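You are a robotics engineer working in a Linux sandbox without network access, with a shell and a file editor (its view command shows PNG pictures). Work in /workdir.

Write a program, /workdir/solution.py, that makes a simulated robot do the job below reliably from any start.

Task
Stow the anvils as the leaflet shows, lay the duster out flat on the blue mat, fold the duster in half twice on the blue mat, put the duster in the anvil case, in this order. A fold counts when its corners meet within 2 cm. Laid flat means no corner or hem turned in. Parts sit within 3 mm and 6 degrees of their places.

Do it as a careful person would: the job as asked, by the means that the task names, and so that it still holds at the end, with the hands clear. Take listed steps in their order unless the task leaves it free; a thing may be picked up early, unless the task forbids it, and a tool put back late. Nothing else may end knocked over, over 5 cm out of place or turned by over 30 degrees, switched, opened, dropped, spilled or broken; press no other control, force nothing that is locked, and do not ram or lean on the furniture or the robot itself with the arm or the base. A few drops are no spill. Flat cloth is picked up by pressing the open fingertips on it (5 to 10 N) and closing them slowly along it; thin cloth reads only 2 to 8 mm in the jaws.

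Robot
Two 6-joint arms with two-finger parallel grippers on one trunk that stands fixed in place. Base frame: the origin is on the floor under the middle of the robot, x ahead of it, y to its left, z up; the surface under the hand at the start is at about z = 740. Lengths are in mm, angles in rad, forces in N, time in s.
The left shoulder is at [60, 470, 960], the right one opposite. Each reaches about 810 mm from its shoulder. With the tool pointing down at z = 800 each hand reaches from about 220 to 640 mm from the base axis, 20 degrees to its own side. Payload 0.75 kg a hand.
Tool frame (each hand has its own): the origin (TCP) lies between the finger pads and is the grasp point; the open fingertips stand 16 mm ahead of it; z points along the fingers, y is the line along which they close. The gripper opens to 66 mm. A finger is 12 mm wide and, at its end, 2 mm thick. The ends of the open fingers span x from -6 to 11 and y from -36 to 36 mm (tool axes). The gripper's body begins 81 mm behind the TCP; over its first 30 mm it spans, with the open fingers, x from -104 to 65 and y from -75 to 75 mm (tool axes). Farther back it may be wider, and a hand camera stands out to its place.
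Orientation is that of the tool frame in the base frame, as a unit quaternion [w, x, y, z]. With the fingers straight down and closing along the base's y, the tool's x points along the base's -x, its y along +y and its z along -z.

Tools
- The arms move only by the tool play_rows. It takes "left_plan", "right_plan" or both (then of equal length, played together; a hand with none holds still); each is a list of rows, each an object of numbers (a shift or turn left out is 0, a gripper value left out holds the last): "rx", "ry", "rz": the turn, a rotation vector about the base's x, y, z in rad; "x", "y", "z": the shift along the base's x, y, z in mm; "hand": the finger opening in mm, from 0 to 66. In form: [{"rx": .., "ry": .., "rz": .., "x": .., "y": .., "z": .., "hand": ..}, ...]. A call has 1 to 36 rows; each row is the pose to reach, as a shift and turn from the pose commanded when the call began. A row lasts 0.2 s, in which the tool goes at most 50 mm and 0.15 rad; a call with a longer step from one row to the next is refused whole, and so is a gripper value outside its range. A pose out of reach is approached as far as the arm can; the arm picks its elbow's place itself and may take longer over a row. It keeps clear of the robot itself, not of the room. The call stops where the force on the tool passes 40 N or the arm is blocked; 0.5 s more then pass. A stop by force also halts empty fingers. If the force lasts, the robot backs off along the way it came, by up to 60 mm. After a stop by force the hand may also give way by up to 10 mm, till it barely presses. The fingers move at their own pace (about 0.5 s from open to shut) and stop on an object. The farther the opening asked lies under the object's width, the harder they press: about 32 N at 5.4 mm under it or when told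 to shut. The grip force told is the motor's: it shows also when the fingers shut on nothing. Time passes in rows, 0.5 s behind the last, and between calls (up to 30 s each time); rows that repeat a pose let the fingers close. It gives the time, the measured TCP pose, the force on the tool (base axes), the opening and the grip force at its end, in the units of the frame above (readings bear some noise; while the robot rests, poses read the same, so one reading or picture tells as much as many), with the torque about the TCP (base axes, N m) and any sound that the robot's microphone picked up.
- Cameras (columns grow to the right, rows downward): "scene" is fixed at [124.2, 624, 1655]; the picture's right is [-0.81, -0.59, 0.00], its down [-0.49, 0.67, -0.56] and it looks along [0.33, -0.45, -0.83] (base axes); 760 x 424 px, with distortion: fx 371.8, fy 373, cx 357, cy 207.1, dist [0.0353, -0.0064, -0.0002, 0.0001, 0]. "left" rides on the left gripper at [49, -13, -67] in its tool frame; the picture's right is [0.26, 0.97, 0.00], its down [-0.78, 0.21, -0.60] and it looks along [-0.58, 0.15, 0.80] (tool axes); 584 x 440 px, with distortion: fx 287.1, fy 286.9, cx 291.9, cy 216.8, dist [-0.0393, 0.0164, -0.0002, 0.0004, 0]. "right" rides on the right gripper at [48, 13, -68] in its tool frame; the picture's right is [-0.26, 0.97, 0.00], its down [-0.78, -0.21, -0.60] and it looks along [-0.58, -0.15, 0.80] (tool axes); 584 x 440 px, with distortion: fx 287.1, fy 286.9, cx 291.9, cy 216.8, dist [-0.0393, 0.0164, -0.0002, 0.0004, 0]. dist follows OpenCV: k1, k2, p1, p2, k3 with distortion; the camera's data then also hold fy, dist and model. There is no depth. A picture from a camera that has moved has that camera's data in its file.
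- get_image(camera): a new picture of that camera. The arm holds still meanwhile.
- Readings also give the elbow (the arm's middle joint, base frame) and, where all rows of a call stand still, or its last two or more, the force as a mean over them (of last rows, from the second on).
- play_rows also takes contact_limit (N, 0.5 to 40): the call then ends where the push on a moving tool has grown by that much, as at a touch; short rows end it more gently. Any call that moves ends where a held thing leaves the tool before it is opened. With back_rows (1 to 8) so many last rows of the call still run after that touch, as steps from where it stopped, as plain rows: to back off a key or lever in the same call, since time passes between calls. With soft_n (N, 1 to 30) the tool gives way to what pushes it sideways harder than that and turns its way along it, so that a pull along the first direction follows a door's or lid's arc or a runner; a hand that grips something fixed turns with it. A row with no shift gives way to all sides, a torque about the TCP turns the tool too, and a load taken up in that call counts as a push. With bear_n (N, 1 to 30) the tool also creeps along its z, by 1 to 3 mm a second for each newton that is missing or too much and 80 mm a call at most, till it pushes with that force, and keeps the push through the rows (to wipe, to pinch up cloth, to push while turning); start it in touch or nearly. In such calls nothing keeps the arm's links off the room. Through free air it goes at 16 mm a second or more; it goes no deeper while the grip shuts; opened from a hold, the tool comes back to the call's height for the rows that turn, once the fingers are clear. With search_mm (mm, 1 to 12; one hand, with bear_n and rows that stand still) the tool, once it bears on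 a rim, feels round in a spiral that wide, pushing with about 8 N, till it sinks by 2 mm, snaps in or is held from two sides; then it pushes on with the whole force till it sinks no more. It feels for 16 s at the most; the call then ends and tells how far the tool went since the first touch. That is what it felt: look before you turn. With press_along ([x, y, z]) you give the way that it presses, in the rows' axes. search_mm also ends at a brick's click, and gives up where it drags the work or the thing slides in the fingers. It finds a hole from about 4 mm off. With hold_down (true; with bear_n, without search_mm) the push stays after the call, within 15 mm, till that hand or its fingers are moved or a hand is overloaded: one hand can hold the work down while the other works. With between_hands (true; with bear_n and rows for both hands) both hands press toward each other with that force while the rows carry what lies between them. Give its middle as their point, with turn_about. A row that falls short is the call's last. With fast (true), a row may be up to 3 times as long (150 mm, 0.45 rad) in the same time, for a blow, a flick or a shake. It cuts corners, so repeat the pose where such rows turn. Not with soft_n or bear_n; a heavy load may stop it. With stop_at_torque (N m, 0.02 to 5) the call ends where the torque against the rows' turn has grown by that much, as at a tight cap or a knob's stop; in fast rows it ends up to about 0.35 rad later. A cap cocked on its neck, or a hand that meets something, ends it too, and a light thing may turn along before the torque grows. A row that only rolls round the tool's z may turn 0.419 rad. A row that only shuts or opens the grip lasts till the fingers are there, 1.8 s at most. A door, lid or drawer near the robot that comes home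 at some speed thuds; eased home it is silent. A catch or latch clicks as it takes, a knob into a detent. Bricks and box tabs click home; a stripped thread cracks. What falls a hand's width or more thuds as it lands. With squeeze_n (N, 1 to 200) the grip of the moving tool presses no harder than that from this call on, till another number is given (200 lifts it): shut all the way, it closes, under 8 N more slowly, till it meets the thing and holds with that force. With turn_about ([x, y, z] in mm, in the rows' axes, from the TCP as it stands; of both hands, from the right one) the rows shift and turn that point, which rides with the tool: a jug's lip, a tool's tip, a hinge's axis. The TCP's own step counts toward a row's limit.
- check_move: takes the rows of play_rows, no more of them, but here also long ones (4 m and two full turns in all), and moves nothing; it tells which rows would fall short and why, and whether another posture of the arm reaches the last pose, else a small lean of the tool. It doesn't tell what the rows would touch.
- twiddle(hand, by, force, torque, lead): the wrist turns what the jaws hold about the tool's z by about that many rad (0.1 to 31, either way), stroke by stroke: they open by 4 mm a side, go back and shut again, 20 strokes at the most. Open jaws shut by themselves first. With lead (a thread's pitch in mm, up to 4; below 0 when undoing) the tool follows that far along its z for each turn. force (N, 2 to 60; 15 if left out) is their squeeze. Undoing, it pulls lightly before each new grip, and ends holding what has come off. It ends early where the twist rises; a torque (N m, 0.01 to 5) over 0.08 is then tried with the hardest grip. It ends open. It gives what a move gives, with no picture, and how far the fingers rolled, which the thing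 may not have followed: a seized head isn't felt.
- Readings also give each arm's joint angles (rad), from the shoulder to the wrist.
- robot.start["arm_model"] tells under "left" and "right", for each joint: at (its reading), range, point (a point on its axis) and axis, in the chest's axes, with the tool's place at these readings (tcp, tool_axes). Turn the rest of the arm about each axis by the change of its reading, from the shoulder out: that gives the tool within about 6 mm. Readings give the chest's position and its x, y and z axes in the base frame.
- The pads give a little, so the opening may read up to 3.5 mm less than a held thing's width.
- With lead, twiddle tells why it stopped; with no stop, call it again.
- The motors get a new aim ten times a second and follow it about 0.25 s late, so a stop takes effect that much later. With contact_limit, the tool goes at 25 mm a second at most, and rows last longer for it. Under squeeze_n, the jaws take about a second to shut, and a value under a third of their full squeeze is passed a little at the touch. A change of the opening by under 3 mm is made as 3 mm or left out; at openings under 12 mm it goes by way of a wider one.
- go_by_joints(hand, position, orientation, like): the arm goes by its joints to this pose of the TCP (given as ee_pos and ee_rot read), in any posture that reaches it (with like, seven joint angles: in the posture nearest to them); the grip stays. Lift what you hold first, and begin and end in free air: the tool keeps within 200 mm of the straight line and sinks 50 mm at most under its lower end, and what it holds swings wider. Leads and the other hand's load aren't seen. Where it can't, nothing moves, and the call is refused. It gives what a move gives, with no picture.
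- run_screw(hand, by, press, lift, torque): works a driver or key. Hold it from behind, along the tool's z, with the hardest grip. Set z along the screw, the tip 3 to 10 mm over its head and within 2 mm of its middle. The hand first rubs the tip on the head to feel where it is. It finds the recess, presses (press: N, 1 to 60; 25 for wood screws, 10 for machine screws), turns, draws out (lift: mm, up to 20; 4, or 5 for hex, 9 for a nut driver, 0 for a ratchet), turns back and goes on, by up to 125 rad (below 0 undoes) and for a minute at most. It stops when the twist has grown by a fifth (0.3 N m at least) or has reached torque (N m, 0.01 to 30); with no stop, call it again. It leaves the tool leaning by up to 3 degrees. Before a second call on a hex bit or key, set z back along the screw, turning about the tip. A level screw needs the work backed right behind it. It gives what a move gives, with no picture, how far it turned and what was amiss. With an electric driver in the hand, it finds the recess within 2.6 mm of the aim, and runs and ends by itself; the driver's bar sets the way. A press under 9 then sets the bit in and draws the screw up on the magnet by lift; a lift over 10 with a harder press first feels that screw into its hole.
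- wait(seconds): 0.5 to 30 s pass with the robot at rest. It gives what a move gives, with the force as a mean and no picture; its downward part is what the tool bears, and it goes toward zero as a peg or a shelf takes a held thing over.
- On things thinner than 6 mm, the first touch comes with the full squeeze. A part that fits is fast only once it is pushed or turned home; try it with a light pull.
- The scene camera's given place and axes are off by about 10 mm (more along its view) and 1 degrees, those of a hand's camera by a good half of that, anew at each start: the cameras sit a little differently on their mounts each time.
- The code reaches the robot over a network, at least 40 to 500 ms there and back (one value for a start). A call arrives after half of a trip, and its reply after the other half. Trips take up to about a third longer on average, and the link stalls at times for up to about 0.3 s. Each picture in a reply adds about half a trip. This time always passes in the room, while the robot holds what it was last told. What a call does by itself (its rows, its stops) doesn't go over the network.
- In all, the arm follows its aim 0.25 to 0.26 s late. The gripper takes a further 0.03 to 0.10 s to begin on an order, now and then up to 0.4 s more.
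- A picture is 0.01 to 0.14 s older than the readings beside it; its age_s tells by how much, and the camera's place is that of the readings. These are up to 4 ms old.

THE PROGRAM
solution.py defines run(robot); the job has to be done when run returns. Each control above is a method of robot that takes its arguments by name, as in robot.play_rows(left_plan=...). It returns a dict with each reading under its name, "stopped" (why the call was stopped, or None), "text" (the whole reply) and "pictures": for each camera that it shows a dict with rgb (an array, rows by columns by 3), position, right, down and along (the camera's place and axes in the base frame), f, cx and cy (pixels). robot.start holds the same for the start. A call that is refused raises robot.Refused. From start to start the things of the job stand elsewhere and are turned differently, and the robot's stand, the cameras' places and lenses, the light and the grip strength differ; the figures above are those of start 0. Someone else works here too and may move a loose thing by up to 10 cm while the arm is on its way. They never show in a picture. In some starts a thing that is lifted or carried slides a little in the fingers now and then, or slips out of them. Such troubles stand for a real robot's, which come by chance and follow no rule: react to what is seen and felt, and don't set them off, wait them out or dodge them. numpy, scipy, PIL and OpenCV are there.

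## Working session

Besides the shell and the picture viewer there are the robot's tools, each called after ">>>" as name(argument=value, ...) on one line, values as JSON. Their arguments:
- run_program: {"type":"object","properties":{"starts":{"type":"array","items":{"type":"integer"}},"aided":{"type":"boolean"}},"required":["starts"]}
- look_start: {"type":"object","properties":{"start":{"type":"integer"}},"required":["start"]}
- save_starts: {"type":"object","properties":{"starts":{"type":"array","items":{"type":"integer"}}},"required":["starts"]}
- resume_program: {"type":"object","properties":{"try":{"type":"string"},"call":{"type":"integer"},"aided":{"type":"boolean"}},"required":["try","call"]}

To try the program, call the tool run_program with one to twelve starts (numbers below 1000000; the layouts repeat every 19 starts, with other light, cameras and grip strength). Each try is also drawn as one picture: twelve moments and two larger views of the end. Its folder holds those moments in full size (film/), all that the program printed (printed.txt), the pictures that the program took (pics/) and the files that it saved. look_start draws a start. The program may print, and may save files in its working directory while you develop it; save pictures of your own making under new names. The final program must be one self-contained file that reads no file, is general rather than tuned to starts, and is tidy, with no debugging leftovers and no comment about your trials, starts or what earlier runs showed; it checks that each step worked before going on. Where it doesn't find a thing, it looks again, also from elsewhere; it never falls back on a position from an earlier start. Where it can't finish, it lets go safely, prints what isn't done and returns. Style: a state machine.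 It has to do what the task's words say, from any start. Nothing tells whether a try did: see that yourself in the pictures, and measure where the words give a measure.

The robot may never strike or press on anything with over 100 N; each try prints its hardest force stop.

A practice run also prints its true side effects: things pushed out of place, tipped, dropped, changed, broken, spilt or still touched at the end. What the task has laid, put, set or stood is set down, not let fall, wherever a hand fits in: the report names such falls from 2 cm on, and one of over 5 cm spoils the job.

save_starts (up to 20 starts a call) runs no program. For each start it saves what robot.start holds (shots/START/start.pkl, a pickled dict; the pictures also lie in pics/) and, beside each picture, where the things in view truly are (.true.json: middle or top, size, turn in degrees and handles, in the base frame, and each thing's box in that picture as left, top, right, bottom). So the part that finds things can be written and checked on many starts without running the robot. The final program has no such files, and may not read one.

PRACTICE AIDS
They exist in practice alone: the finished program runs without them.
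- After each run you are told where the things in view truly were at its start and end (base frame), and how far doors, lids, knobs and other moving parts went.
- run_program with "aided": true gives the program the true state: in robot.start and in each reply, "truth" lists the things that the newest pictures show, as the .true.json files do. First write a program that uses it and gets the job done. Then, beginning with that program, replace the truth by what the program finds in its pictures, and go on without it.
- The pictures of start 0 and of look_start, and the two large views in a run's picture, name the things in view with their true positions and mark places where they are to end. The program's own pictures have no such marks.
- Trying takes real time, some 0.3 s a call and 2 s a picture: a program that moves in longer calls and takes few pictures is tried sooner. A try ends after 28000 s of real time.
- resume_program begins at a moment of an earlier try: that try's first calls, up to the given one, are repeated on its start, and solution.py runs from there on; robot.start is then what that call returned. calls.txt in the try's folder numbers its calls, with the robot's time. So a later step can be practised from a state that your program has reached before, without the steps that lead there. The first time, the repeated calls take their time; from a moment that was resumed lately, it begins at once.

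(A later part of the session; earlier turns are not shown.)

```bash
cd /workdir && cat src/30_arm.py src/55_tow.py
```

```text
# ---------------------------------------------------------------- the arms


class Arm:
    """One arm's kinematics, as read and as it truly is."""

    JOINTS = [0, 1, 3, 4, 5, 6]
    # From the shoulder to the wrist with the elbow still bent, and from there to the fingertips.
    REACH, HAND = 588.0, 215.7
    # Spread of the errors: joint zeros, tool shift and turn, base shift and turn, two links.
    SPREAD = np.r_[
        0.01, 0.01, 0.01, 0.045, 0.045, 0.05, [1.0] * 3, [0.005] * 3,
        6.0, 4.0, 4.0, 0.006, 0.008, 0.01, 0.8, 0.8,
    ]  # fmt: skip
    # How far each joint gives under gravity (rad per N m), and how far friction makes it trail.
    SAG = np.array([0.0, 2.75, 2.5, 25.0, 8.0, 0.0]) * 1e-3
    DRAG = np.array([3.0, 2.7, 8.0, 3.0, 3.5, 3.0]) * 1e-3
    DRAG_BY_LOAD = np.array([0.0, 1.67, 0.0, 0.0, 0.0, 0.0]) * 1e-3
    # What the joints' friction adds to the upward force that is read on the way down.
    FRICTION = 3.5

    def __init__(self, side, start, errors):
        model = start["arm_model"][side]
        chest = np.round(start["chest position"])
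        self.side = side
        self.sign = 1 if side == "left" else -1
        self.errors = errors
        self.zero = np.array(model["at"])[self.JOINTS]
        self.limits = np.array(model["range"])[self.JOINTS]
        self.pivots = np.array(model["point"])[self.JOINTS] + chest
        self.axles = unit(np.array(model["axis"])[self.JOINTS])
        self.tcp = np.array(model["tcp"]) + chest
        self.tool = turn(turn_of(np.array(model["tool_axes"]).T))
        self.shoulder = self.pivots[1]
        self.read(start)
        self.lose_aim()

    def read(self, reply):
        self.joints = np.array(reply[self.side + "_joint angles"])[self.JOINTS]
        self.force = np.array(reply[self.side + "_force"])
        self.gap = reply[self.side + "_finger_gap"]
        self.squeeze = reply[self.side + "_grasp_force"]

    def lose_aim(self):
        """Take the measured pose for the commanded one, as the robot does after a stop."""
        self.goal = self.joints.copy()
        self.way = np.zeros(6)
        self.press = 0.0
        self.aim = self.chain(self.joints)[:2]
        self.aim_known = False

    def chain(self, joints):
        """The tool's place and axes and each joint's pivot and axle, without errors."""
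        axes, shift, pivots, axles = np.eye(3), np.zeros(3), [], []
        for pivot, axle, angle in zip(self.pivots, self.axles, joints - self.zero):
            pivots.append(axes @ pivot + shift)
            axles.append(axes @ axle)
            axes = axes @ turn(axle * angle)
            shift = pivots[-1] - axes @ pivot
        return axes @ self.tcp + shift, axes @ self.tool, np.array(pivots), np.array(axles)

    def true_chain(self, joints):
        errors = self.errors
        place, axes, pivots, axles = self.chain(joints + errors[:6])
        links = unit(pivots[[2, 4]] - pivots[[1, 2]])
        place = place + errors[18:20] @ links + axes @ errors[6:9]
        lean = turn(errors[15:18])
        shift = self.shoulder + errors[12:15] - lean @ self.shoulder
        axes = lean @ axes @ turn(errors[9:12])
        return lean @ place + shift, axes, pivots @ lean.T + shift, axles @ lean.T

    def pose(self, joints=None):
        """Where the tool truly is, at the present or at given readings."""
        return self.true_chain(self.joints if joints is None else joints)[:2]

    def tip(self):
        place, axes = self.pose()
        return place + axes @ TIP

    def body(self, joints, gap, as_read=False):
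        """The centres and radii of balls that stand for the gripper and the arm."""
        place, axes, pivots, _ = self.chain(joints) if as_read else self.true_chain(joints)
        own = [box_points(*box) for box in GRIPPER_BOXES]
        for sign in (-1, 1):
            tip = TIP + (0, sign * gap / 2, 0)
            own += [np.linspace(tip, (x, sign * (gap / 2 + 42), -78), 8) for x in (-36, 15)]
        gripper = np.vstack(own) @ axes.T + place
        links = np.linspace(pivots[[1, 2]], pivots[[2, 4]], 12).reshape(-1, 3)[6:]
        return np.vstack([gripper, links]), np.repeat([0.0, 36.0], [len(gripper), len(links)])

    def error_slopes(self, point):
        """How each error shifts a point that rides on the tool, and turns the tool."""
        place, axes, pivots, axles = self.true_chain(self.joints)

        def about(ways, centre):
            return np.c_[np.cross(ways, point - centre), ways]

        def along(ways):
            return np.c_[ways, np.zeros_like(ways)]

        links = unit(pivots[[2, 4]] - pivots[[1, 2]])
        return np.vstack(
            [about(axles, pivots), along(axes.T), about(axes.T, place), along(np.eye(3)),
             about(np.eye(3), self.shoulder), along(links)]
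        ).T  # fmt: skip

    def bearing(self, point):
        return heading(np.asarray(point)[:2] - self.shoulder[:2])

    def distance(self, point):
        return length(np.asarray(point)[:2] - self.shoulder[:2])

    def spare(self, point, axes):
        """How much reach is left with the fingertips at a point; a low wrist reaches less far."""
        wrist = point - self.HAND * axes[:, 2] - self.shoulder - self.errors[12:15]
        return self.REACH + 0.3 * min(wrist[2], 0) - length(wrist)

    def tip_pose(self, point, axes):
        """The tool's pose with its fingertips at a point, leaning out as far as the reach needs."""
        swing = unit(np.cross(axes[:, 2], point - self.shoulder))
        leans = np.linspace(0, 54 * DEG, 10)
        spares = [self.spare(point, turn(swing * lean) @ axes) for lean in leans]
        axes = turn(swing * np.interp(0, np.maximum.accumulate(spares), leans)) @ axes
        return point + UP * 5 * abs(axes[2, 0]) - axes @ TIP, axes

    def solve(self, place, axes, seed=None):
        """The readings at which the tool truly has this pose, or None if it is out of reach."""
        if seed is None:
            swing = self.bearing(place)
            roll = wrap(heading(np.cross(axes[:, 1], UP)) - swing)
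            sign = self.axles[0, 2]
            seed = [sign * swing, 0.4, 1.5, 0.0, 1.1, -sign * roll]
        joints = np.array(seed, float)
        for _ in range(40):
            here, now, pivots, axles = self.true_chain(joints)
            miss = np.r_[place - here, 250 * turn_of(axes @ now.T)]
            if length(miss) < 0.03:
                return joints
            slopes = np.c_[np.cross(axles, here - pivots), 250 * axles]
            step = np.linalg.solve(slopes @ slopes.T + 20 * np.eye(6), slopes @ miss)
            joints += step * min(1.0, 0.35 / abs(step).max())
            joints = np.clip(joints, self.limits[:, 0] + 0.03, self.limits[:, 1] - 0.03)
        return None

    @staticmethod
    def at_ease(joints):
        """Whether a posture keeps clear of the stretched elbow and the straight wrist."""
        return joints is not None and joints[2] > 0.55 and joints[4] > 0.25 and abs(joints[3]) < 2.2

    def gravity(self, joints, support=0.0):
        """The torque on each joint, in N m, of the arm's weight and a support under the tips."""
        place, axes, pivots, axles = self.chain(joints)
        centres = np.array(
            [pivots[1], 0.3 * pivots[1] + 0.7 * pivots[2], pivots[2:4].mean(axis=0),
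             pivots[3:5].mean(axis=0), pivots[4:6].mean(axis=0), place - axes @ [12, 0, 105]]
        )  # fmt: skip
        pull = -9.81e-3 * np.array([0.0, 0.8, 0.33, 0.41, 0.12, 0.6])
        levers = np.array([pull[j:] @ (centres[j:] - pivots[j]) for j in range(6)])
        levers += 1e-3 * support * (place + axes @ TIP - pivots)
        return (np.cross(levers, UP) * axles).sum(axis=1)

    def command(self, joints):
        """Make these readings the goal; the pose to command leads it by sag and friction."""
        self.way = np.clip(self.way + (joints - self.goal) / 0.001, -1, 1)
        self.goal = joints
        load = self.gravity(joints, self.press)
        lead = (self.DRAG + self.DRAG_BY_LOAD * abs(load)) * self.way - self.SAG * load
        return self.chain(joints + lead)[:2]


class Calibration:
    """Learns the arms' errors and the places of mat and case from the edges in each picture."""

    def __init__(self, start):
        size = len(Arm.SPREAD)
        self.state = np.zeros(2 * size + 6)
        self.part = {"left": slice(0, size), "right": slice(size, 2 * size)}
        self.part.update(mat=slice(2 * size, 2 * size + 3), case=slice(2 * size + 3, None))
        self.spread = None
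        self.arms = {side: Arm(side, start, self.state[self.part[side]]) for side in SIDES}
        self.mat = self.state[self.part["mat"]]
        self.case = self.state[self.part["case"]]
        self.empty_holes = list(HOLE_Y)
        self.mounts = {}

    def begin(self, side, view):
        """Begin anew from a picture of the mat and the case; returns whether it shows both."""
        self.state[:] = 0
        self.spread = np.diag(np.r_[Arm.SPREAD, Arm.SPREAD, [20.0, 20.0, 0.06] * 2] ** 2)
        tray = FELT, FELT_TOP, CASE_WALL - CASE_BACK, BLOCK_FRONT, CASE_HALF - CASE_WALL
        block = WOOD, BLOCK_TOP, BLOCK_FRONT, CASE_BACK, CASE_HALF
        self.mat[:], mat_score = locate(view, [(BLUE, MAT_TOP, -MAT_HALF, MAT_HALF, MAT_HALF)])
        self.case[:], case_score = locate(view, [tray, block])
        return mat_score > 0.2 and case_score > 0.45 and self.update(side, view) > 200

    def mat_depth(self, points):
        """How far points lie inside the mat's edge."""
        return MAT_HALF - abs(to_own(self.mat, points)[..., :2]).max(axis=-1)

    def surface(self, points):
        """The height of the bench, the mat or the case under points."""
        x, y, _ = np.moveaxis(to_own(self.case, points), -1, 0)
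        in_case = (abs(x) < CASE_BACK) & (abs(y) < CASE_HALF)
        areas = [in_case & (x > BLOCK_FRONT), in_case, self.mat_depth(points) > 0]
        return np.select(areas, [BLOCK_TOP, FELT_TOP, MAT_TOP], BENCH)

    def fit_mount(self, side, view):
        """Find how the camera sits on its gripper, from the open fingers in its picture."""
        arm = self.arms[side]
        tcp, axes = arm.chain(arm.joints)[:2]
        told = view.place, view.axes
        place = view.place = axes.T @ (view.place - tcp)
        axes = view.axes = axes.T @ view.axes
        prior = np.diag(np.r_[[5.0] * 3, [0.007] * 3] ** -2.0)
        edges = finger_edges(arm.gap)
        for reach, spread in ((60, 20), (25, 6), (10, 2), (4, 0.8), (3, 0.5)):
            found, pixels, normals = view.find(edges, reach)
            for _ in range(5):
                misses, _, slopes = view.misses(edges.points[found], pixels, normals)
                weighted = slopes.T * weights(misses, spread)
                off = np.r_[view.place - place, turn_of(view.axes @ axes.T)]
                step = np.linalg.solve(weighted @ slopes + prior, weighted @ misses - prior @ off)
                view.place, view.axes = view.place + step[:3], turn(step[3:]) @ view.axes
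        share = (abs(misses) < 0.7).sum() / len(found)
        if side not in self.mounts or share > self.mounts[side][2]:
            self.mounts[side] = (view.place, view.axes, share)
        view.place, view.axes = told

    def set_camera(self, side, view, slack=np.zeros(6)):
        """Give a view its camera's and its tool's true pose."""
        offset, mount, _ = self.mounts[side]
        place, axes = self.arms[side].pose()
        view.place = place + axes @ offset + slack[:3]
        axes = turn(slack[3:]) @ axes
        view.axes = axes @ mount
        view.tool = (view.place - axes @ offset, axes)

    def landmarks(self, view):
        """The edges of mat and case in the base frame, by the name of the thing."""
        for name, place in (("mat", self.mat), ("case", self.case)):
            eye = to_own(place, view.place)
            edges = mat_edges(eye) if name == "mat" else case_edges(eye, self.empty_holes)
            own = edges.points
            edges.points, edges.ways = to_base(place, own), to_base((0, 0, place[2]), edges.ways)
            yield name, own, edges

    def update(self, side, view):
        """Fit the state to a picture, coarse to fine; returns how many edge points match."""
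        arm, size = self.arms[side], len(self.state)
        self.set_camera(side, view)
        view.fingers |= finger_mask(view, arm.gap)
        before = np.r_[self.state, np.zeros(6)]
        spread = np.diag(np.r_[np.zeros(size), [0.5] * 3, [0.0015] * 3] ** 2)
        spread[:size, :size] = self.spread
        spread[self.part[side], self.part[side]] += np.diag(0.01 * Arm.SPREAD) ** 2
        prior = np.linalg.inv(spread)
        slack = np.zeros(6)
        for reach, blur in ((50, 14), (25, 5), (8, 2), (4, 0.8), (3, 0.6)):
            matches = []
            for name, own, edges in self.landmarks(view):
                found, pixels, normals = view.find(edges, reach)
                matches.append((self.part[name], own[found], pixels, normals))
            for _ in range(4):
                rows, misses = [], []
                by_errors = arm.error_slopes(view.place)
                for part, own, pixels, normals in matches:
                    place = self.state[part]
                    points = to_base(place, own)
                    miss, by_point, by_camera = view.misses(points, pixels, normals)
                    row = np.zeros((len(miss), size))
                    row[:, self.part[side]] = by_camera @ by_errors
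                    swing = np.cross(points - at_height(place, 0), by_point)[:, 2]
                    row[:, part] = np.c_[by_point[:, :2], swing]
                    rows.append(np.c_[row, by_camera])
                    misses.append(miss)
                rows, misses = np.vstack(rows), np.concatenate(misses)
                weighted = rows.T * weights(misses, blur)
                sureness = weighted @ rows + prior
                off = np.r_[self.state, slack] - before
                step = np.linalg.solve(sureness, weighted @ misses - prior @ off)
                self.state += step[:size]
                slack += step[size:]
                self.set_camera(side, view, slack)
        matched = int((abs(misses) < 1.0).sum())
        if matched >= 25:
            self.spread = np.linalg.inv(sureness)[:size, :size]
        else:
            self.state[:] = before[:size]
            self.set_camera(side, view)
        return matched


# ---------------------------------------------------------------- the duster


def square_depth(points, half):
    """How far complex points lie inside a square about the origin."""
    return half - np.maximum(abs(points.real), abs(points.imag))


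class Towing:
    """Plans strokes of a pressed fingertip that tow the open duster to a place on the mat.

    Points are complex numbers in the mat's frame; a pose is the cloth's middle and its turn.
    """

    # A towed cloth swings round like a trailer; this is its radius of gyration under friction.
    GYRATION = 108.0
    STEP, MOST_STEPS, MOST_STROKES, BEAM = 10.0, 24, 5, 80
    NORMALS = np.repeat(1j ** np.arange(4), 5)
    HEMS = NORMALS * (1 + 1j * np.tile(np.linspace(-1, 1, 5), 4)) * CLOTH / 2
    CORNERS = HEMS[::5]

    def __init__(self, places, goal):
        self.mat = places.mat
        self.arms = list(places.arms.values())
        self.shoulders = self.number([arm.shoulder for arm in self.arms])
        self.goal = self.number(goal) + self.CORNERS * np.exp(-1j * self.mat[2])
        moves = np.array([
            (1j**side * (1 + 1j * share) * (CLOTH / 2 - inset), np.exp(1j * angle * DEG))
            for side, share, inset, angle in product(
                range(4), (-1, -0.6, -0.3, 0, 0.3, 0.6), (9, 20), range(0, 360, 6)
            )
            if inset > 10 or share == -1
        ])  # fmt: skip
        ahead = ((self.CORNERS - moves[:, :1]) / moves[:, 1:]).real.max(axis=1)
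        self.spots, self.ways = moves[ahead < 55].T[..., None]
        # Towed by a hem instead of a corner, the cloth is sheared; it rucks along one diagonal.
        off_corner = abs(self.spots - self.CORNERS).min(axis=1, keepdims=True) / 45
        self.shear = np.minimum(off_corner, abs(self.spots.real + self.spots.imag) / 113) ** 4

    def number(self, points):
        return to_own(self.mat, points) @ [1, 1j, 0]

    def point(self, number):
        return to_base(self.mat, (number.real, number.imag, MAT_TOP))

    def miss(self, middle, spin):
        """How far the farthest corner is from its goal."""
        return abs(middle + spin * self.CORNERS - self.goal).max(axis=-1, keepdims=True)

    def risk(self, before, after, tip, way):
        """How likely a step from one pose to another is to ruck the cloth."""
        old, new = (middle + spin * self.HEMS for middle, spin in (before, after))
        normals = after[1] * self.NORMALS
        # What lies ahead of the fingertip is pushed, and may roll under.
        pushed = np.maximum(((new - tip) / way).real.max(axis=1) - 26, 0) / 20
        # A leading hem climbs the mat's edge only at a slant, and catches on the mat's corners.
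        climbs = (square_depth(old, MAT_HALF) < 0) & (square_depth(new, MAT_HALF) >= 0)
        leads = ((new - old) / normals).real > 0
        slant = abs(np.where(abs(new.real) > abs(new.imag), normals.imag, normals.real))
        caught = climbs * leads * np.maximum(0.45 - slant, 0) / 0.05
        posts = self.CORNERS * 2 * MAT_HALF / CLOTH
        covered = [square_depth((posts - middle) / spin, CLOTH / 2) for middle, spin in (before, after)]
        swept = np.maximum(np.diff(np.clip(covered, -18, 4), axis=0)[0], 0) + (abs(covered[1]) < 12)
        astray = np.maximum(np.maximum(new.imag, -new.real - 20) - MAT_HALF, 0).max(axis=1) / 3
        askew = np.maximum(abs(np.angle(after[1][:, 0])) - 0.6, 0) / 0.03
        return (askew**2 + pushed**2 + (caught**2).sum(axis=1) + 0.5 * swept.sum(axis=1) + astray**2)[:, None]

    def strokes(self, middle, spin, cost, move):
        """Tow from poses by moves; yields after each step who goes on, their poses and costs."""
        spot, way = self.spots[move], spin * self.ways[move]
        tip = middle + spin * spot
        able = (abs(tip - self.shoulders) < 700) & (square_depth(tip, MAT_HALF) > 5.5)
        cost = cost + 3 + 2 * (square_depth(spot, CLOTH / 2) < 10)
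        index = np.arange(len(move))
        for _ in range(self.MOST_STEPS):
            # A hand that leans out to reach far can only be drawn back.
            reach = np.maximum(abs(tip - self.shoulders), 590)
            tip = tip + self.STEP * way
            able = able & (abs(tip - self.shoulders) < reach) & (cost < 300)
            index, able, middle, spin, cost, spot, way, tip = (
                each[able.any(axis=1)] for each in (index, able, middle, spin, cost, spot, way, tip)
            )
            lever = (np.conj(spin * spot) * way).imag
            before = middle, spin
            spin = spin * np.exp(1j * self.STEP * lever / (abs(spot) ** 2 + self.GYRATION**2))
            middle = tip - spin * spot
            cost = cost + 0.1 + self.shear[move[index]] + self.risk(before, (middle, spin), tip, way)
            arm = np.where(able, abs(tip - self.shoulders), np.inf).argmin(axis=1)
            yield index, middle, spin, cost, np.c_[arm, tip]

    def first_stroke(self, place, outline):
        """The arm, start and end of the first of the strokes that lead to the goal most safely."""
        middle = np.full((1, 1), self.number(place))
        spin = np.full((1, 1), np.exp(1j * (place[2] - self.mat[2])))
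        starts = (middle + spin * self.spots)[:, 0]
        move = np.flatnonzero([outline.depth(self.point(start)) > 5 for start in starts])
        pose, cost, first, options = 0 * move, np.zeros((1, 1)), None, []
        for _ in range(self.MOST_STROKES):
            steps = self.strokes(middle[pose], spin[pose], cost[pose], move)
            index, middle, spin, cost, ends = map(np.concatenate, zip(*steps))
            if not len(index):
                break
            first = np.c_[ends, starts[move[index]]] if first is None else first[pose[index]]
            miss = np.maximum(self.miss(middle, spin) - 5, 0)
            options.append(((cost + miss).min(), first[(cost + miss).argmin()]))
            order = np.argsort((cost + 0.12 * miss)[:, 0])
            cells = np.round(np.c_[middle / 25, np.angle(spin) / 0.1])[order]
            best = order[np.sort(np.unique(cells.view(float), axis=0, return_index=True)[1])[: self.BEAM]]
            pose, move = np.reshape(np.meshgrid(best, np.arange(len(self.spots))), (2, -1))
        if not options:
            return None
        arm, end, start = min(options, key=lambda option: option[0])[1]
        return self.arms[int(arm.real)], self.point(start), self.point(end)
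```

```bash
cd /workdir && cat src/50_anvilwork.py; cat dev/full.py dev/rec.py tf.sh tr.sh
```

```text
# ---------------------------------------------------------------- stowing the anvils


class AnvilStates:
    """The states that stow the anvils, with the left hand. Each returns the next state."""

    # Where the hand looks for anvils, in the case's frame; the first three cover their usual places.
    LOOKOUTS = (
        (-235, -40), (-235, 110), (-145, 190), (-200, -170), (-110, 0), (-240, 250),
        (-60, 200), (-90, -170), (-250, 30), (-160, 290),
    )  # fmt: skip
    # How far above the underside of each head the fingertips take hold; the vee is held by its cheeks.
    GRIP_HEIGHT = {"flat": 4.5, "vee": 13.5, "ball": 4.0, "spot": 4.0}
    CARRY_HEIGHT = BLOCK_TOP + 62
    STEEPEST_TILT = 56 * DEG

    def __init__(self, rig, then):
        self.rig, self.then = rig, then
        self.arm, self.places = rig.arms["left"], rig.calibration
        self.loose = self.places.empty_holes
        self.sightings = {}
        self.held = None
        self.lookouts = []
        self.plan_search()

    # Looking.

    def plan_search(self, around=None):
        """List places to look from, with whether to look for a fallen anvil too."""
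        points = [to_base(self.places.case, (x, y, 940.0)) for x, y in self.LOOKOUTS]
        first = [(point, False) for point in points[:3]]
        if around is not None:
            above = np.array([np.clip(around[0] - 45, 275, 520), around[1] + 10, 915.0])
            points.sort(key=lambda point: length(point - above))
            first = [(above, True)]
        self.lookouts = first + [(point, True) for point in points]

    def busy_spots(self, view):
        """Points on bench, mat and felt near which a view shows short edges."""
        spans = np.arange(-264, 90, 1.5), np.arange(-260, 330, 1.5), [0.0]
        grid = to_base(self.places.case, np.dstack(np.meshgrid(*spans)))
        grid[..., 2] = self.places.surface(grid)
        heads, height = grid + UP * 28, view.place[2] - BENCH - 30
        pixels = view.project(heads)
        shown = view.shows(pixels) & (length(heads - view.place) < 1.45 * height + 40)
        edged = shown & (length(sample(view.grain(1.5 * view.focal[0] / height), pixels)) > 0.35)
        busy = shown & (ndimage.uniform_filter(1.0 * edged, 33) > 0.03) & (grid[..., 2] < BLOCK_TOP)
        return list(grid[4::16, ::16][busy[4::16, ::16]])

    def sight(self, fallen, also_at=()):
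        """Note the loose anvils that the hand's camera shows now."""
        view = self.rig.look(self.arm)
        spots = self.busy_spots(view) + list(also_at)
        for name, anvil in seek(view, self.loose, spots, self.loose[:1] * fallen).items():
            if anvil.score > (0.26 if anvil.lean < 0.1 else 0.2):
                self.sightings[name] = anvil

    def look_at_held(self):
        """The held anvil as it sits in the fingers now, which may have let it slide."""
        view = self.rig.look(self.arm)
        anvil = expected = self.held.carried(ORIGIN, view.tool)
        ray, axle = unit(anvil.middle - view.place), view.tool[1][:, 1]
        for depths, pitches, reach, step in (
            (np.arange(-6, 11, 2), np.arange(-16, 17, 4), 9, 0.9),
            (np.arange(-2, 2.1, 1), np.arange(-3, 3.1, 1.5), 2, 0.3),
        ):
            tries = (anvil.changed(ray * by, axle * pitch * DEG) for by in depths for pitch in pitches)
            anvil = max(
                (each.matched(view, reach, step, held=True) for each in tries),
                key=lambda each: each.score - 0.25 * length(each.axes[:, 2] - expected.axes[:, 2]),
            )
        if anvil.score > 0.14:
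            self.held = anvil.carried(view.tool, ORIGIN)

    # Planning.

    def seat(self, name):
        """An anvil as the leaflet shows it in the case."""
        hole = to_base(self.places.case, (HOLE_X, HOLE_Y[name], BLOCK_TOP))
        return Anvil(name, hole, turn(UP * self.places.case[2]))

    def posture_at_hole(self, name):
        """The tool's yaw and the least tilt with which it reaches an anvil's hole."""
        above = self.seat(name).place + UP * 40
        yaw = self.places.case[2] if name == "vee" else self.arm.bearing(above)
        tilts = np.arange(8, 40) * DEG
        spares = [self.arm.spare(above, tool_axes(yaw, tilt)) for tilt in tilts]
        return yaw, np.interp(14, spares, tilts)

    def distance_to_things(self, points):
        """How far points are from the case and from the anvils other than the one in turn."""
        own = to_own(self.places.case, points)
        distances = [box_distance(own, *box) for box in CASE_BOXES]
        others = [self.sightings[name] for name in self.loose[1:] if name in self.sightings]
        for anvil in others + [self.seat(name) for name in HOLE_Y if name not in self.loose]:
            own = (points - anvil.place) @ anvil.axes
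            beyond = own[:, 2] - np.clip(own[:, 2], -SHANK, anvil.shape.points[:, 2].max())
            distances.append(np.hypot(np.maximum(length(own[:, :2]) - anvil.shape.radius, 0), beyond))
        return np.min(distances, axis=0)

    def room(self, pose, gap):
        """How much room the hand has at a pose; below 0 if it can't be there."""
        joints = self.arm.solve(*pose)
        if not Arm.at_ease(joints) or self.arm.solve(pose[0] + UP * 100, pose[1], joints) is None:
            return -1.0
        points, radii = self.arm.body(joints, gap)
        to_platform = (box_distance(points, *PLATFORM) - radii).min()
        return min(to_platform / 2 - 4, (self.distance_to_things(points) - radii).min() - 3)

    def grasp_pose(self, anvil, axes):
        """The tool's pose with the middle of its pads on the anvil's head."""
        if anvil.lean > 0.1:
            ground = self.places.surface(anvil.middle)
            tip = anvil.middle + 6 * axes[:, 2]
            tip[2] = max(tip[2], ground + 7)
        else:
            tip = anvil.place + at_height(6 * axes[:, 2], self.GRIP_HEIGHT[anvil.name])
        return tip - axes @ TIP, axes

    def plan_grasp(self, anvil):
        """The tool's axes and opening that leave most room and suit what comes next."""
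        wanted, tilt = self.posture_at_hole(anvil.name)
        yaws, tilts = np.arange(-110, 70, 10) * DEG, [tilt]
        if anvil.lean > 0.1:
            tilt = max(self.STEEPEST_TILT - anvil.lean - 4 * DEG, -38 * DEG)
            tilts = [tilt, 0.0, 20 * DEG]
            if anvil.lean < 3:
                wanted = heading(anvil.axes[:, 2])
                yaws = [wanted, wanted + np.pi]
        elif anvil.name == "vee":
            yaws = heading(anvil.axes[:, 0]) + np.array([0, np.pi])
        options = []
        for yaw, lean, margin in product(yaws, tilts, (22, 12)):
            axes, gap = tool_axes(yaw, lean), 2 * anvil.shape.radius + margin
            room = self.room(self.grasp_pose(anvil, axes), gap)
            if room > 0:
                unwanted = 5 * abs(wrap(yaw - wanted)) + 50 * abs(lean - tilt)
                options.append((min(room, 18) + 0.55 * margin - unwanted, axes, gap))
        if not options:
            raise GiveUp(f"the hand has no room to take the {anvil.name} anvil")
        return max(options, key=lambda option: option[0])[1:]

    def plan_set_down(self, lean):
        """The tool's pose that sets the held anvil down with this lean, where there is room."""
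        own = self.held.axes[:, 2]
        tilt = wrap(np.arctan2(-own[0], -own[2]) - lean)
        options = []
        for x, y, swing in product(range(-180, -29, 50), range(-200, 251, 50), (-0.6, 0.0, 0.6)):
            point = to_base(self.places.case, (x, y, 0.0))
            point[2] = self.places.surface(point)
            yaw = self.arm.bearing(point) + swing + np.pi / 2 * (lean < 0)
            axes = tool_axes(yaw, tilt)
            anvil = self.held.carried(ORIGIN, (np.zeros(3), axes))
            place = Anvil.resting(anvil.name, point, anvil.lean).place - anvil.place
            space = self.distance_to_things(point[None] + UP * 20)[0] - 45
            spare = 60 if lean == 0 else 470 - self.arm.distance(point)
            room = min(self.room((place, axes), OPEN), space, spare, 25)
            options.append((room - 0.02 * abs(self.arm.distance(point) - 430), (place, axes)))
        room, pose = max(options, key=lambda option: option[0])
        if room < 0:
            raise GiveUp("there is no room to set the anvil down")
        return pose

    def plan_carry(self, end):
        """Poses on the way to a last one, with the held anvil no higher than things in its way need."""
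        start = self.arm.pose(self.arm.goal)
        poses = [between(start, end, share) for share in np.r_[0, Rig.shares(rows_between(start, end, 20, 0.08))]]
        places = np.array([self.held.carried(ORIGIN, pose).place for pose in poses])
        parts, radii = np.outer([9 - SHANK, 8, 30], UP), np.r_[12, np.add([6, 14], self.held.shape.radius)]
        all_seen = set(self.loose[1:]) <= set(self.sightings)

        def lowest(place):
            for z in np.arange(places[0, 2] + 14, self.CARRY_HEIGHT, 5):
                if all_seen and (self.distance_to_things(at_height(place, z) + parts) - radii).min() > 11:
                    return z
            return self.CARRY_HEIGHT

        heights = np.maximum.accumulate(ndimage.maximum_filter1d([lowest(place) for place in places], 3))
        return [(place + UP * rise, axes) for (place, axes), rise in zip(poses, heights - places[:, 2])]

    # Moving.

    def lift(self, pose):
        self.rig.line({self.arm: pose}, step=14)
        if self.arm.gap < 12:
            raise Hitch("the anvil has left the fingers")

    def release(self, margin):
        self.rig.grip([self.arm], [min(self.arm.gap + margin, OPEN)] * 2)
        self.held = None
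        self.rig.rise([self.arm], 64, step=14)

    def set_down(self):
        """Set the held anvil down on a free place, as nearly upright as this grip allows."""
        arm, rig = self.arm, self.rig
        place, axes = arm.pose(arm.goal)
        self.lift((place + UP * (self.CARRY_HEIGHT - self.held.carried(ORIGIN, (place, axes)).place[2]), axes))
        self.look_at_held()
        own = self.held.axes[:, 2]
        needed = np.arctan2(-own[0], -own[2])
        lean = 0.0 if -0.7 < needed < self.STEEPEST_TILT else np.sign(needed) * np.pi / 2
        place, axes = self.plan_set_down(lean)
        rig.go({arm: arm.solve(place + UP * 100, axes)})
        rig.line({arm: (place + UP * 10, axes)}, step=14)
        rig.line({arm: (place - UP, axes)}, step=3)
        where = self.held.carried(ORIGIN, arm.pose()).middle
        self.release(20)
        self.plan_search(where)

    def let_go(self):
        """Free the hand after a hitch; returns the state to go on with."""
        if self.held is not None and self.arm.gap > 12:
            self.set_down()
        else:
            self.held = None
            self.plan_search(self.arm.tip())
            self.rig.rise([self.arm], max(875 - self.arm.tip()[2], 5))
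        return self.find_anvil

    def undone(self):
        return [f"stowing the {name} anvil" for name in self.loose] + list(DusterStates.STEPS)

    # The states.

    def find_anvil(self):
        if not self.loose:
            return self.check_case
        first_round = len(self.loose) == len(HOLE_Y)
        while self.loose[0] not in self.sightings or (
            first_round and self.lookouts and not self.lookouts[0][1]
        ):
            if not self.lookouts:
                raise GiveUp(f"the {self.loose[0]} anvil is nowhere to be seen")
            point, fallen = self.lookouts.pop(0)
            self.rig.reach({self.arm: (point, tool_axes(-0.26, -0.2))}, OPEN)
            self.sight(fallen)
        return self.pick_anvil

    def pick_anvil(self):
        arm, rig, name = self.arm, self.rig, self.loose[0]
        known = self.sightings.pop(name)
        axes, gap = self.plan_grasp(known)
        place, _ = self.grasp_pose(known, axes)
        rig.go({arm: arm.solve(place + UP * 100, axes)}, OPEN)
        rig.line({arm: (place + UP * 40, axes)})
        self.sight(known.lean > 0.1, [at_height(known.place, self.places.surface(known.place))])
        anvil = self.sightings.get(name)
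        if anvil is None or not anvil.agrees_with(known):
            rig.rise([arm], 60)
            return self.find_anvil
        del self.sightings[name]
        rig.line({arm: self.grasp_pose(anvil, axes)}, gap, step=10)
        view = rig.look(arm)
        anvil = anvil.matched(view, 8, 0.5)
        if anvil.score < 0.15:
            raise Hitch(f"the {name} anvil is not between the fingers")
        rig.grip([arm], [0, 0])
        self.held = anvil.carried(view.tool, ORIGIN).centred()
        width = 2 * (VEE_HALF if name == "vee" and anvil.lean < 0.1 else anvil.shape.radius)
        if not -4 < arm.gap - width < 1.5:
            self.release(gap - arm.gap)
            raise Hitch(f"the {name} anvil sits badly in the fingers")
        return self.insert_anvil if anvil.lean < 0.1 else self.right_anvil

    def right_anvil(self):
        self.set_down()
        return self.find_anvil

    def insert_anvil(self):
        arm, rig, name = self.arm, self.rig, self.loose[0]
        posture = tool_axes(*self.posture_at_hole(name))

        def over_hole(height):
            axes = turn(np.cross(posture @ self.held.axes[:, 2], UP)) @ posture
            return {arm: (self.seat(name).place + UP * height - axes @ self.held.place, axes)}

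        def height():
            return self.held.carried(ORIGIN, arm.pose()).place[2] - BLOCK_TOP

        path = self.plan_carry(over_hole(SHANK + 13)[arm])
        self.lift(path[0])
        rig.follow({arm: path[1:]})
        rig.line(over_hole(SHANK + 13), step=10)
        self.look_at_held()
        rig.line(over_hole(SHANK + 5), step=4)
        rig.line(over_hole(SHANK - 9), step=3)
        if height() > SHANK - 4.5:
            with suppress(Hitch):  # the search always ends with a stop
                rig.play({arm: [arm.goal] * 3}, bear_n=5, search_mm=5, press_along=[0, 0, -1])
            arm.lose_aim()
            if height() > SHANK - 4.5:
                raise Hitch(f"the {name} anvil doesn't enter its hole")
        rig.line(over_hole(0.0), step=4)
        self.release(10)
        self.loose.remove(name)
        return self.check_anvil if self.loose else self.check_case

    def check_anvil(self):
        return self.check_seats(list(HOLE_Y)[: list(HOLE_Y).index(self.loose[0])][-1:])

    def check_case(self):
        return self.check_seats(HOLE_Y)

    def check_seats(self, names):
        """Look whether these anvils sit home; one that doesn't is loose again."""
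        view = self.rig.look(self.arm)
        self.plan_search()
        for name in names:
            for back in (None, 45, 25):
                if back is not None:
                    point = self.seat(name).place + (-back, 10, 75)
                    self.rig.reach({self.arm: (point, tool_axes(-0.26))}, OPEN)
                    view = self.rig.look(self.arm)
                seat = self.seat(name)
                anvil = seat.refined(view)
                twist = abs(wrap(heading(anvil.axes[:, 0]) - self.places.case[2], np.pi))
                if anvil.score > 0.22 and length(anvil.place - seat.place) < 2.5 and twist < 5 * DEG:
                    break
            else:
                self.loose.insert(0, name)
                self.plan_search(seat.place)
                if anvil.score > 0.22:
                    self.sightings[name] = anvil
                break
        return self.find_anvil if self.loose else self.then


# dev harness: logs truth around each state; never feeds it to the job
def print(*a): note('  [%d] PRINT' % REC.n(), *a)
def mine(p): return to_base(JOB.rig.calibration.mat, np.array(p, float) - [*REC.things['blue mat']['top'][:2], 0])
def tcorners(): return mine(REC.things['duster']['own_corners'])[::-1] * (1, -1, 1)
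def wrap_state(cls, name):
    f = getattr(cls, name)
    def g(self, *a, **k):
        n0 = REC.n()
        if name.startswith('check_') and cls is DusterStates:
            c = JOB.rig.calibration
            REC.extra['%s@%d' % (name, n0)] = dict(state=c.state.copy(), spread=c.spread.copy(), mounts=dict(c.mounts), holes=list(c.empty_holes), white=dict(JOB.rig.white), middle=self.middle.copy(), name=name,
                arms={s: dict(aim=x.aim, goal=x.goal.copy(), way=x.way.copy(), aim_known=x.aim_known) for s, x in c.arms.items()})
        r = f(self, *a, **k); out = []
        if name.startswith('check_') and cls is DusterStates:
            C = self.outline.corners(); out = [length(C - np.roll(C, 1, 0)).round(), length(C[:2] - C[2:]).round(), '%.1f' % (self.outline.area / 1000), self.middle[:2].round(), '%.0f' % (self.outline.yaw() / DEG)]
            if 'duster' in REC.things:
                T = tcorners(); REC.extra['truth:%s@%d' % (name, n0)] = (C, T)
                if name == 'check_flat': out = [*out[1:], 't%.0f' % (REC.things['duster']['top_z'] - 744)]
                elif name == 'check_first_fold': out = [out[2], 'D-A', (T[0] - T[3])[:2].round(), 'C-B', (T[1] - T[2])[:2].round()]
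                else: out = [*out[2:], *(T[[1, 0, 3]] - T[2]).round(), 't%.0f' % (REC.things['duster']['top_z'] - 744), 'MAX %.0f' % cdist(T, T).max()]
        if out or name in VERBOSE: note('%d' % n0, name.replace('check_', ''), *out, '' if out else getattr(r, '__name__', ''))
        if name == 'check_second_fold' and V.get('pull') and not hasattr(self, 'pulled') and (T[0] - T[3])[0] > 15:
            self.pulled = 1; self.stroke(self.right, T[3] + (-20, 22, 0), T[3] + (-24 + (T[0] - T[3])[0], 19, 0), force=3, step=6); return self.check_second_fold
        if name == 'check_flat' and r != self.fold_once and REC.log[-2][1].get('clock', 0) > globals().get('LATE', 9999): return None
        if name == 'check_stowed' and globals().get('ONCE'): return None
        if name == STOP and r != getattr(self, 'tow_duster', 0) and r != getattr(self, 'smooth_duster', 0): return None
        return r
    g.__name__ = name; setattr(cls, name, g)
VERBOSE = ('right_anvil', 'let_go', 'check_case', 'smooth_duster', 'lift_corner')
V = globals().get('V', {}); STOP = globals().get('STOP'); SKIP = globals().get('SKIP')
for cls in (AnvilStates, DusterStates):
    for name in list(vars(cls)):
        if name.startswith('check_') and name not in ('check_hold', 'check_seats') or name in VERBOSE: wrap_state(cls, name)
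_held = AnvilStates.look_at_held
def _held2(self):
    b = self.held; _held(self); a = self.held; t = REC.things.get(a.name + ' anvil'); c = REC.things.get('anvil case')
    if t:
        w = a.carried(ORIGIN, self.arm.pose()); p = to_base(self.places.case, to_own([*c['centre'][:2], (c['yaw'] + 90) * DEG], t['centre']))
        e = w.place + w.axes[:, 2] * (t['size'][2] / 2 - 24) - p
        if a is b or abs(e).max() > 2.5 or abs(w.lean / DEG - t['tilt']) > 2.5 or t['tilt'] > 2: note('  [%d] held' % REC.n(), a.name, 'kept' if a is b else '', 'change', a.middle - b.middle, 'err', e, 'lean %.0f' % (w.lean / DEG), t['tilt'])
AnvilStates.look_at_held = _held2
def probe(self, tag):
    if self.stage.__name__ == 'check_flat' or list(self.holds) == [self.right]: return
    if len(self.holds) == 2 and self.right.tip()[2] < 752 and self.right.tip()[0] < 450: return
    REC.get_image(camera='scene'); T = tcorners()
    if len(self.holds) < 2: REC.get_image(camera='left'); note('  ' + tag, '%.1f' % self.left.gap, *(T[[1, 0, 3]] - T[2])[:, :2].round()); return
    for a in self.holds: JOB.rig.look(a)
    R = self.left.tip() * (1, -1, 1)
    if R[0] > 450: note('  flip', *['%.1f/%.0f' % (a.gap, a.squeeze) for a in self.holds], 'DA-R', *(T[[0, 3]] - R).round(), *(['CB-R', *(T[1:3] - R)[:, :2].round()] if R[0] > 450 else []))

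_hold = DusterStates.check_hold
def _hold2(self):
    _hold(self)
    if globals().get('PROBE'): probe(self, 'pinched' if min(a.tip()[2] for a in self.holds) < 770 else 'hangs')
DusterStates.check_hold = _hold2
_stroke = DusterStates.stroke
def _stroke2(self, arm, a, b, **k):
    note('  stroke', arm.side[0], (to_own(self.place(), a) if 'force' not in k else a - self.middle)[:2].round(), '%.0f@%.0f' % (length(b - a), heading(b - a) / DEG)); _stroke(self, arm, a, b, **k)
DusterStates.stroke = _stroke2
Job.MOST_VISITS, Job.MOST_HITCHES = 18, 3
def main(robot):
    global JOB
    R = globals().get('RESUMES')
    if R:
        now = np.r_[robot.start['left_joint angles'], robot.start['right_joint angles'], robot.start['clock'] / 1000]
        key = min(R, key=lambda k: length(R[k]['joints'] - now)); R = R[key]; note(key, V)
        JOB = Job(type('X', (), {'start': R['start']})); JOB.robot = JOB.rig.robot = robot; rig = JOB.rig; c = rig.calibration
        c.state[:] = R['state']; c.spread = R['spread']; c.mounts = R['mounts']; c.empty_holes = R['holes']; rig.white = R['white']; rig.wait(0.5)
        for s, d in R['arms'].items():
            for k, v in d.items(): setattr(rig.arms[s], k, v)
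        robot.keep(R['start']); robot.things.update(R['things']); robot.extra['start'] = R['start']
        def again():
            JOB.turn_to_duster(); d = JOB.part; d.middle = R['middle']; d.stage = getattr(d, R['name']); return d.stage
        JOB.get_bearings = again
    else:
        JOB = Job(robot)
        K = {0: [484, -240], 1: [490, -375], 2: [557, -354], 3: [546, -207], 4: [493, -366], 5: [427, -396], 6: [524, -404], 7: [468, -336], 8: [537, -457], 9: [445, -344], 10: [520, -275], 11: [440, -310], 12: [481, -409], 13: [540, -427], 14: [553, -424], 15: [437, -294], 16: [484, -308], 17: [494, -379], 18: [464, -344]}
        lay = min(K, key=lambda k: length(np.array(REC.things['duster']['centre'][:2]) - K[k])) if 'duster' in REC.things else -1
        own = {}
        for ks, v in globals().get('VS', {}).items():
            if lay in ks: own.update(v)
        if globals().get('VR'): own.update(VR[int(robot.start['pictures']['scene']['rgb'].sum()) % len(VR)])
        V.update(own); note('layout', lay, *['%s=%s' % kv for kv in own.items()])
        if SKIP: AnvilStates.find_anvil = lambda self: self.then
    JOB.run()
_grip = Rig.grip
def _grip2(self, arms, gaps, **k):
    film = V.get('film') and gaps[-1] == 0 and list(arms) == [self.arms['left']]
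    if film: REC.get_image(camera='left'); self.look(self.arms['right'])
    _grip(self, arms, gaps, **k)
    if gaps[-1] == 0 and isinstance(JOB.part, DusterStates) and min(a.gap for a in arms) < 0.8: note('  EMPTY', REC.n(), *[a.side for a in arms if a.gap < 0.8])
Rig.grip = _grip2

def tshow(tag):
    REC.get_image(camera='scene'); T = tcorners(); note('  ' + tag, 'CDA-B', *(T[[1, 0, 3]] - T[2]).round(), 'MAX %.0f' % cdist(T, T).max()); return T
if hasattr(DusterStates, 'spread'):
    _spread = DusterStates.spread
    def _spread2(self, *a):
        if globals().get('PROBE'): tshow('freed')
        _spread(self, *a)
        if V.get('close', 0):
            arm = self.right; self.rig.look(arm); REC.extra['close0'] = REC.n(), tcorners(); self.rig.park(self.left)
            p = at_height(a[0][arm][0] + (22, 12, 0), MAT_TOP + 50)
            self.rig.reach({arm: (p, tool_axes(arm.bearing(p) + 0.3, -6 * DEG))}, 0); self.rig.look(arm); REC.extra['close1'] = REC.n(), tcorners()
    DusterStates.spread = _spread2


import builtins, pickle, time, traceback
np.set_printoptions(suppress=True, linewidth=200, precision=1)
TRACE = open('trace.txt', 'w')
def note(*a): builtins.print(*a, file=TRACE, flush=True)
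class Recorder:
    def __init__(s, robot):
        s._r = robot; s.start = robot.start; s.Refused = robot.Refused; s.last = robot.start
        s.log = [('start', s.pack(robot.start), {})]; s.extra = {}; s.things = {}; s.keep(robot.start)
    def keep(s, r):
        for t in r.get('truth') or []: s.things[t['name']] = t
    def pack(s, r):
        r = dict(r)
        r['pictures'] = {c: {**p, 'rgb': cv2.imencode('.png', p['rgb'])[1]} for c, p in r.get('pictures', {}).items()}
        return r
    def __getattr__(s, name):
        def call(**kw):
            r = getattr(s._r, name)(**kw); s.last = r; s.keep(r)
            s.log.append((name, s.pack(r), kw))
            odd = [l for l in r['text'].split('\n') if not l.startswith(('left_', 'right_', 'chest', 'clock', 'taken', 'stops so far')) and 'joints allow' not in l]
            if odd and not r['stopped']: note('  [%d]' % (len(s.log) - 1), name, r['stopped'] or odd)
            return r
        return call
    def n(s): return len(s.log) - 1
    def save(s):
        pickle.dump(s.log, open('log.pkl', 'wb')); pickle.dump(s.extra, open('extra.pkl', 'wb'))
REC = None
_update = Calibration.update
def _update2(self, side, view, *a, **k):
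    m = _update(self, side, view, *a, **k)
    REC.extra[REC.n()] = dict(side=side, place=view.place, axes=view.axes, tool=view.tool, white=view.white, gap=self.arms[side].gap, matched=m,
                              state=self.state.copy(), spread=self.spread.copy(), mounts=dict(self.mounts), joints=self.arms[side].joints.copy(), holes=list(self.empty_holes),
                              arms={s: dict(aim=a.aim, goal=a.goal.copy(), way=a.way.copy(), aim_known=a.aim_known) for s, a in self.arms.items()})
    return m
Calibration.update = _update2
def run(robot):
    global REC
    REC = Recorder(robot); t = time.time()
    try: main(REC)
    except Exception: note(traceback.format_exc()); builtins.print(traceback.format_exc()[-40:])
    finally: REC.save()
def _box(x, y, z): return np.array(np.meshgrid(*[np.linspace(*v, 1 + int(np.ceil((v[1] - v[0]) / 14))) for v in (x, y, z)])).reshape(3, -1).T
def body(arm, q, gap):
    p, ax, pv, al = arm.true_chain(q); cy = -13 if arm.side == 'left' else 13
    own = [_box((-35, 35), (-52, 52), (-135, -78)), _box((-104, -35), (-22, 22), (-135, -96)), _box((33, 65), (cy - 16, cy + 16), (-92, -60)), _box((-30, 30), (-30, 30), (-215, -135))]
    own += [np.linspace((4, s * gap / 2, 16), (x, s * (gap / 2 + 42), -78), 8) for s in (-1, 1) for x in (-36, 15)]
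    P = np.vstack(own) @ ax.T + p; F = np.vstack([np.linspace(pv[2], pv[4], 14), np.linspace(pv[1], pv[2], 8)[3:]])
    return np.vstack([P, F]), np.r_[np.zeros(len(P)), np.full(len(F), 36)]
def boxdist(P, lo, hi): return length(np.maximum(0, np.maximum(np.array(lo) - P, P - np.array(hi))))
def clearance(cal, Q, gaps):
    from scipy.spatial.distance import cdist
    B = {s: body(a, Q[s], gaps[s]) for s, a in cal.arms.items()}
    out = {'arms': (cdist(B['left'][0], B['right'][0]) - B['left'][1][:, None] - B['right'][1]).min()}
    for s, (P, r) in B.items():
        out[s + ' platform'] = (boxdist(P, (-300, -700, 0), (200, 700, 830)) - r).min(); O = to_own(cal.case, P)
        out[s + ' case'] = min((boxdist(O, lo, hi) - r).min() for lo, hi in (((-138, -104, 0), (-130, 104, 776)), ((-138, -104, 0), (138, -96, 776)), ((-138, 96, 0), (138, 104, 776)), ((58, -104, 0), (138, 104, 780))))
        out[s + ' leaflet'] = (705 + 0.3 * (P[:, 2] - 740) - P[:, 0] - r).min()
    return out
_play = Rig.play
def _play2(self, paths, gaps=None, **k):
    worst = {}; n = len(next(iter(paths.values())))
    for i in range(n):
        Q = {s: paths[a][i] if a in paths else a.joints for s, a in self.arms.items()}
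        G = {s: max(a.gap, np.max(gaps)) if a in paths and gaps is not None else a.gap for s, a in self.arms.items()}
        for key, v in clearance(self.calibration, Q, G).items(): worst[key] = min(v, worst.get(key, 999))
    bad = {key: round(v) for key, v in worst.items() if v < (0.5 if 'case' in key and not isinstance(JOB.part, DusterStates) else 6 if 'platform' not in key else 0)}
    if bad and bad != getattr(self, 'bad', 0): note('  [%d] CLOSE' % (REC.n() + 1), bad)
    self.bad = bad
    return _play(self, paths, gaps, **k)
Rig.play = _play2
#!/bin/bash
# trace without the towing lines (only the last flat check)
for d in runs/$1*; do ./tr.sh ${d#runs/}/ ${2:-1} 200 | awk '/^==/{next} / flat \[/{f=$0; sub(/.*-> /,"",f); n++; next} {if(f){print "x" n, f; f=""}; print} END{if(f)print "x" n, f}' | sed 's/ slid[^e].*//; s/PRINT //; s/_fold//; s/DCB-A//' | cut -c1-${3:-130}; done
#!/bin/bash
for d in $([[ $1 == */ ]] && echo runs/$1 || echo runs/$1*); do echo "== $d"; tail -n +${2:-1} $d/trace.txt | awk '/^Traceback/{t=1} t&&/^  /{if(/^  File/)l=$0; next} /^Traceback/{next} /^  stroke/{printf "%s -> ", substr($0,10); next} {if(t&&l){print l; l=""} print}' | sed 's/, /,/g; s/\. \+/ /g; s/\.\]/]/g; s/\[ \+/[/g; s/  \+/ /g' | cut -c1-${3:-150}; done
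```

```bash
cd /workdir && ./tf.sh 066 1 150 | grep -A12 -E "layout (3|4|6|7|8|11|12|14|15|17|18)( |$)" | grep -E "layout|pinched|hangs|stowed|second|Hitch|Stopp" | head -50; ls -d runs/065* runs/066*; cat show.py | head -30; cat dev/mock.py
```

```text
layout 3
119 second 18.7 [513 57] 1 [2 -3 2] [-5 2 11] [-12 -6 14] t22 MAX 19 
 pinched 6.8 [2 0] [-2 -2] [-4 -5]
 pinched 6.8 [2 -1] [-3 -2] [-2 -5]
 pinched 7.0 [2 0] [-3 -0] [-4 -2]
142 stowed 19.3 [489 395] 10 [-2 -1 2] [-2 2 10] [-6 -3 24] t30 MAX 25 
layout 5 corner=1
layout 14
117 second 19.3 [523 -95] -1 [0 -3 2] [10 11 6] [8 8 13] t25 MAX 18 
 pinched 2.9 [-19 -3] [-13 13] [-12 12]
 hangs 2.9 [-4 -7] [-2 15] [-2 14]
 pinched 2.9 [6 -15] [-1 -201] [1 -199]
 [148] Stopped: the duster has come unfolded Not done: putting the duster in the case.
148 let_go check_stowed
layout 15
141 second 18.2 [518 -9] 0 [3 -2 2] [0 3 6] [-5 -1 14] t22 MAX 15 
 pinched 7.7 [3 -2] [2 -0] [-6 10]
 hangs 7.3 [2 -1] [-1 -2] [-12 11]
 hangs 7.1 [3 -1] [3 -1] [3 16]
165 stowed 18.5 [483 304] -13 [4 -1 1] [4 4 4] [4 -0 16] t37 MAX 16 
layout 16 corner=1
layout 17
164 second 18.2 [527 -4] 0 [-1 -3 1] [4 -2 8] [2 2 14] t28 MAX 14 
 pinched 7.8 [-1 -1] [4 -6] [6 -2]
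 hangs 7.4 [-2 -2] [3 -8] [2 9]
 hangs 7.4 [-0 -1] [7 -5] [15 11]
189 stowed 17.5 [484 308] -10 [-1 -2 1] [9 2 5] [11 4 12] t38 MAX 17 
runs/065_start38
runs/065_start39
runs/065_start40
runs/065_start41
runs/065_start42
runs/065_start43
runs/065_start46
runs/065_start47
runs/065_start48
runs/065_start51
runs/065_start52
runs/065_start55
runs/066_start57
runs/066_start58
runs/066_start59
runs/066_start60
runs/066_start62
runs/066_start66
runs/066_start67
runs/066_start70
runs/066_start71
runs/066_start72
runs/066_start73
runs/066_start74
import sys; sys.path.insert(0,'/workdir/dev')
from util import *
# show.py scale cols run[:from[:to[:cam]]] ...
ims=[];lab=[]
for a in sys.argv[3:]:
    a=a.split(':'); L=load(a[0])
    if len(a)>1 and ',' in a[1]: sel=[int(x) for x in a[1].split(',') if x]
    else: sel=range(int(a[1]) if len(a)>1 else 1,min(len(L),int(a[2])+1 if len(a)>2 else 9999))
    for n in sel:
        for c,p in L[n][1].get('pictures',{}).items():
            if len(a)>3 and c!=a[3]: continue
            im=p['rgb']
            if c=='scene':
                X=np.array([450,0,800])-p['position']; u=p['cx']+p['f']*(X@p['right'])/(X@p['along']); v=p['cy']+p['f']*(X@p['down'])/(X@p['along']); s=p['f']/(X@p['along'])*1.6
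                im=cv2.warpAffine(im,np.array([[s,0,u-292*s],[0,s,v-220*s]]),(584,440),flags=cv2.WARP_INVERSE_MAP|cv2.INTER_CUBIC)
            ims.append(im); lab.append(f"{a[0].split('start')[-1]}:{n}{c[0]}")
sheet(ims,'/workdir/tmp/a.png',int(sys.argv[2]),lab,float(sys.argv[1]))
# kinematic dry run of the duster states with an ideal robot and a rectangular outline
import sys; sys.path.insert(0,'/workdir/dev')
from util import *
source(globals()); V={}
L=pickle.load(open('/workdir/runs/052_start10/log.pkl','rb')); X=extra('052_start10')
def make(yc,st):
    rig=Rig(type('R',(),{'start':L[0][1]})); c=rig.calibration; c.state[:]=st; c.mat[:]=(485,yc,0); c.case[:]=(525,yc+320,0); rig.worst={}
    def play(paths,gaps=None,**k):
        for i,qs in enumerate(zip(*paths.values())):
            for a,q in zip(paths,qs):
                w=rig.worst; w['jump']=min(w.get('jump',0),-abs(q-a.goal).max()*57); cmd=a.command(q); a.joints=q; a.force=np.array([0,0,20]); a.squeeze=20; a.aim_known=True
                if gaps is not None: a.gap=max(3,gaps[i] if np.ndim(gaps) else gaps)
                P,R=a.body(q,a.gap); O=to_own(c.case,P)
                for k,v in dict(plat=(box_distance(P,*PLATFORM)-R).min(),case=min((box_distance(O,*b)-R).min() for b in CASE_BOXES),anvil=(box_distance(O,(85,-91,0),(115,91,812))-R).min(),rise=-abs(a.pose(q)[1][2,1])*57*(a.tip()[2]<760)*(a.sign>0),elbow=q[2]*57,wrist=q[4]*57,leaf=(705+0.3*(P[:,2]-740)-P[:,0]-R).min()).items(): w[k]=min(v,w.get(k,999))
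            w['room']=min(w.get('room',999),rig.room({a:a.goal for a in rig.arms.values()},max(a.gap for a in paths),True))
    rig.play=play; rig.wait=lambda s:0
    for a in rig.arms.values(): a.goal=a.joints=rig.rest(a); a.aim_known=True
    d=DusterStates(rig,None); d.glance=lambda *a:d.outline; return rig,d
def rect(d,c,w,h):
    o=Outline(d.places.mat,743); C=np.array([[w,h,0],[-w,h,0],[-w,-h,0],[w,-h,0]])/2+[*c,743]
    o.points=np.vstack([np.linspace(C[i-1],C[i],300) for i in range(4)]); o.hidden=np.zeros(1200,bool); o.ranges=np.zeros(1200); o.area=w*h; d.outline=o; d.middle=o.middle()
if __name__=='__main__':
  for yc in(-125,-75,-25,25):
    rig,d=make(yc,X[61]['state']); y=min(-65 if yc<0 else 0,yc-22)+70
    for f,a in((d.fold_once,(d.goal[:2],282,282)),(d.stow_corner,((515,y),141,141)),(d.fold_twice,((444,y),282,141)),(d.stow_duster,((515,y),141,141))):
        rect(d,*a); rig.park(*rig.arms.values()); rig.worst={}
        try: f()
        except Hitch as e: print('HITCH',e)
        print(yc,f.__name__,{k:round(v) for k,v in rig.worst.items()})
    print('spare',d.left.spare(np.array([548,y+51,742.]),tool_axes(-np.pi/2,33*DEG)))
```

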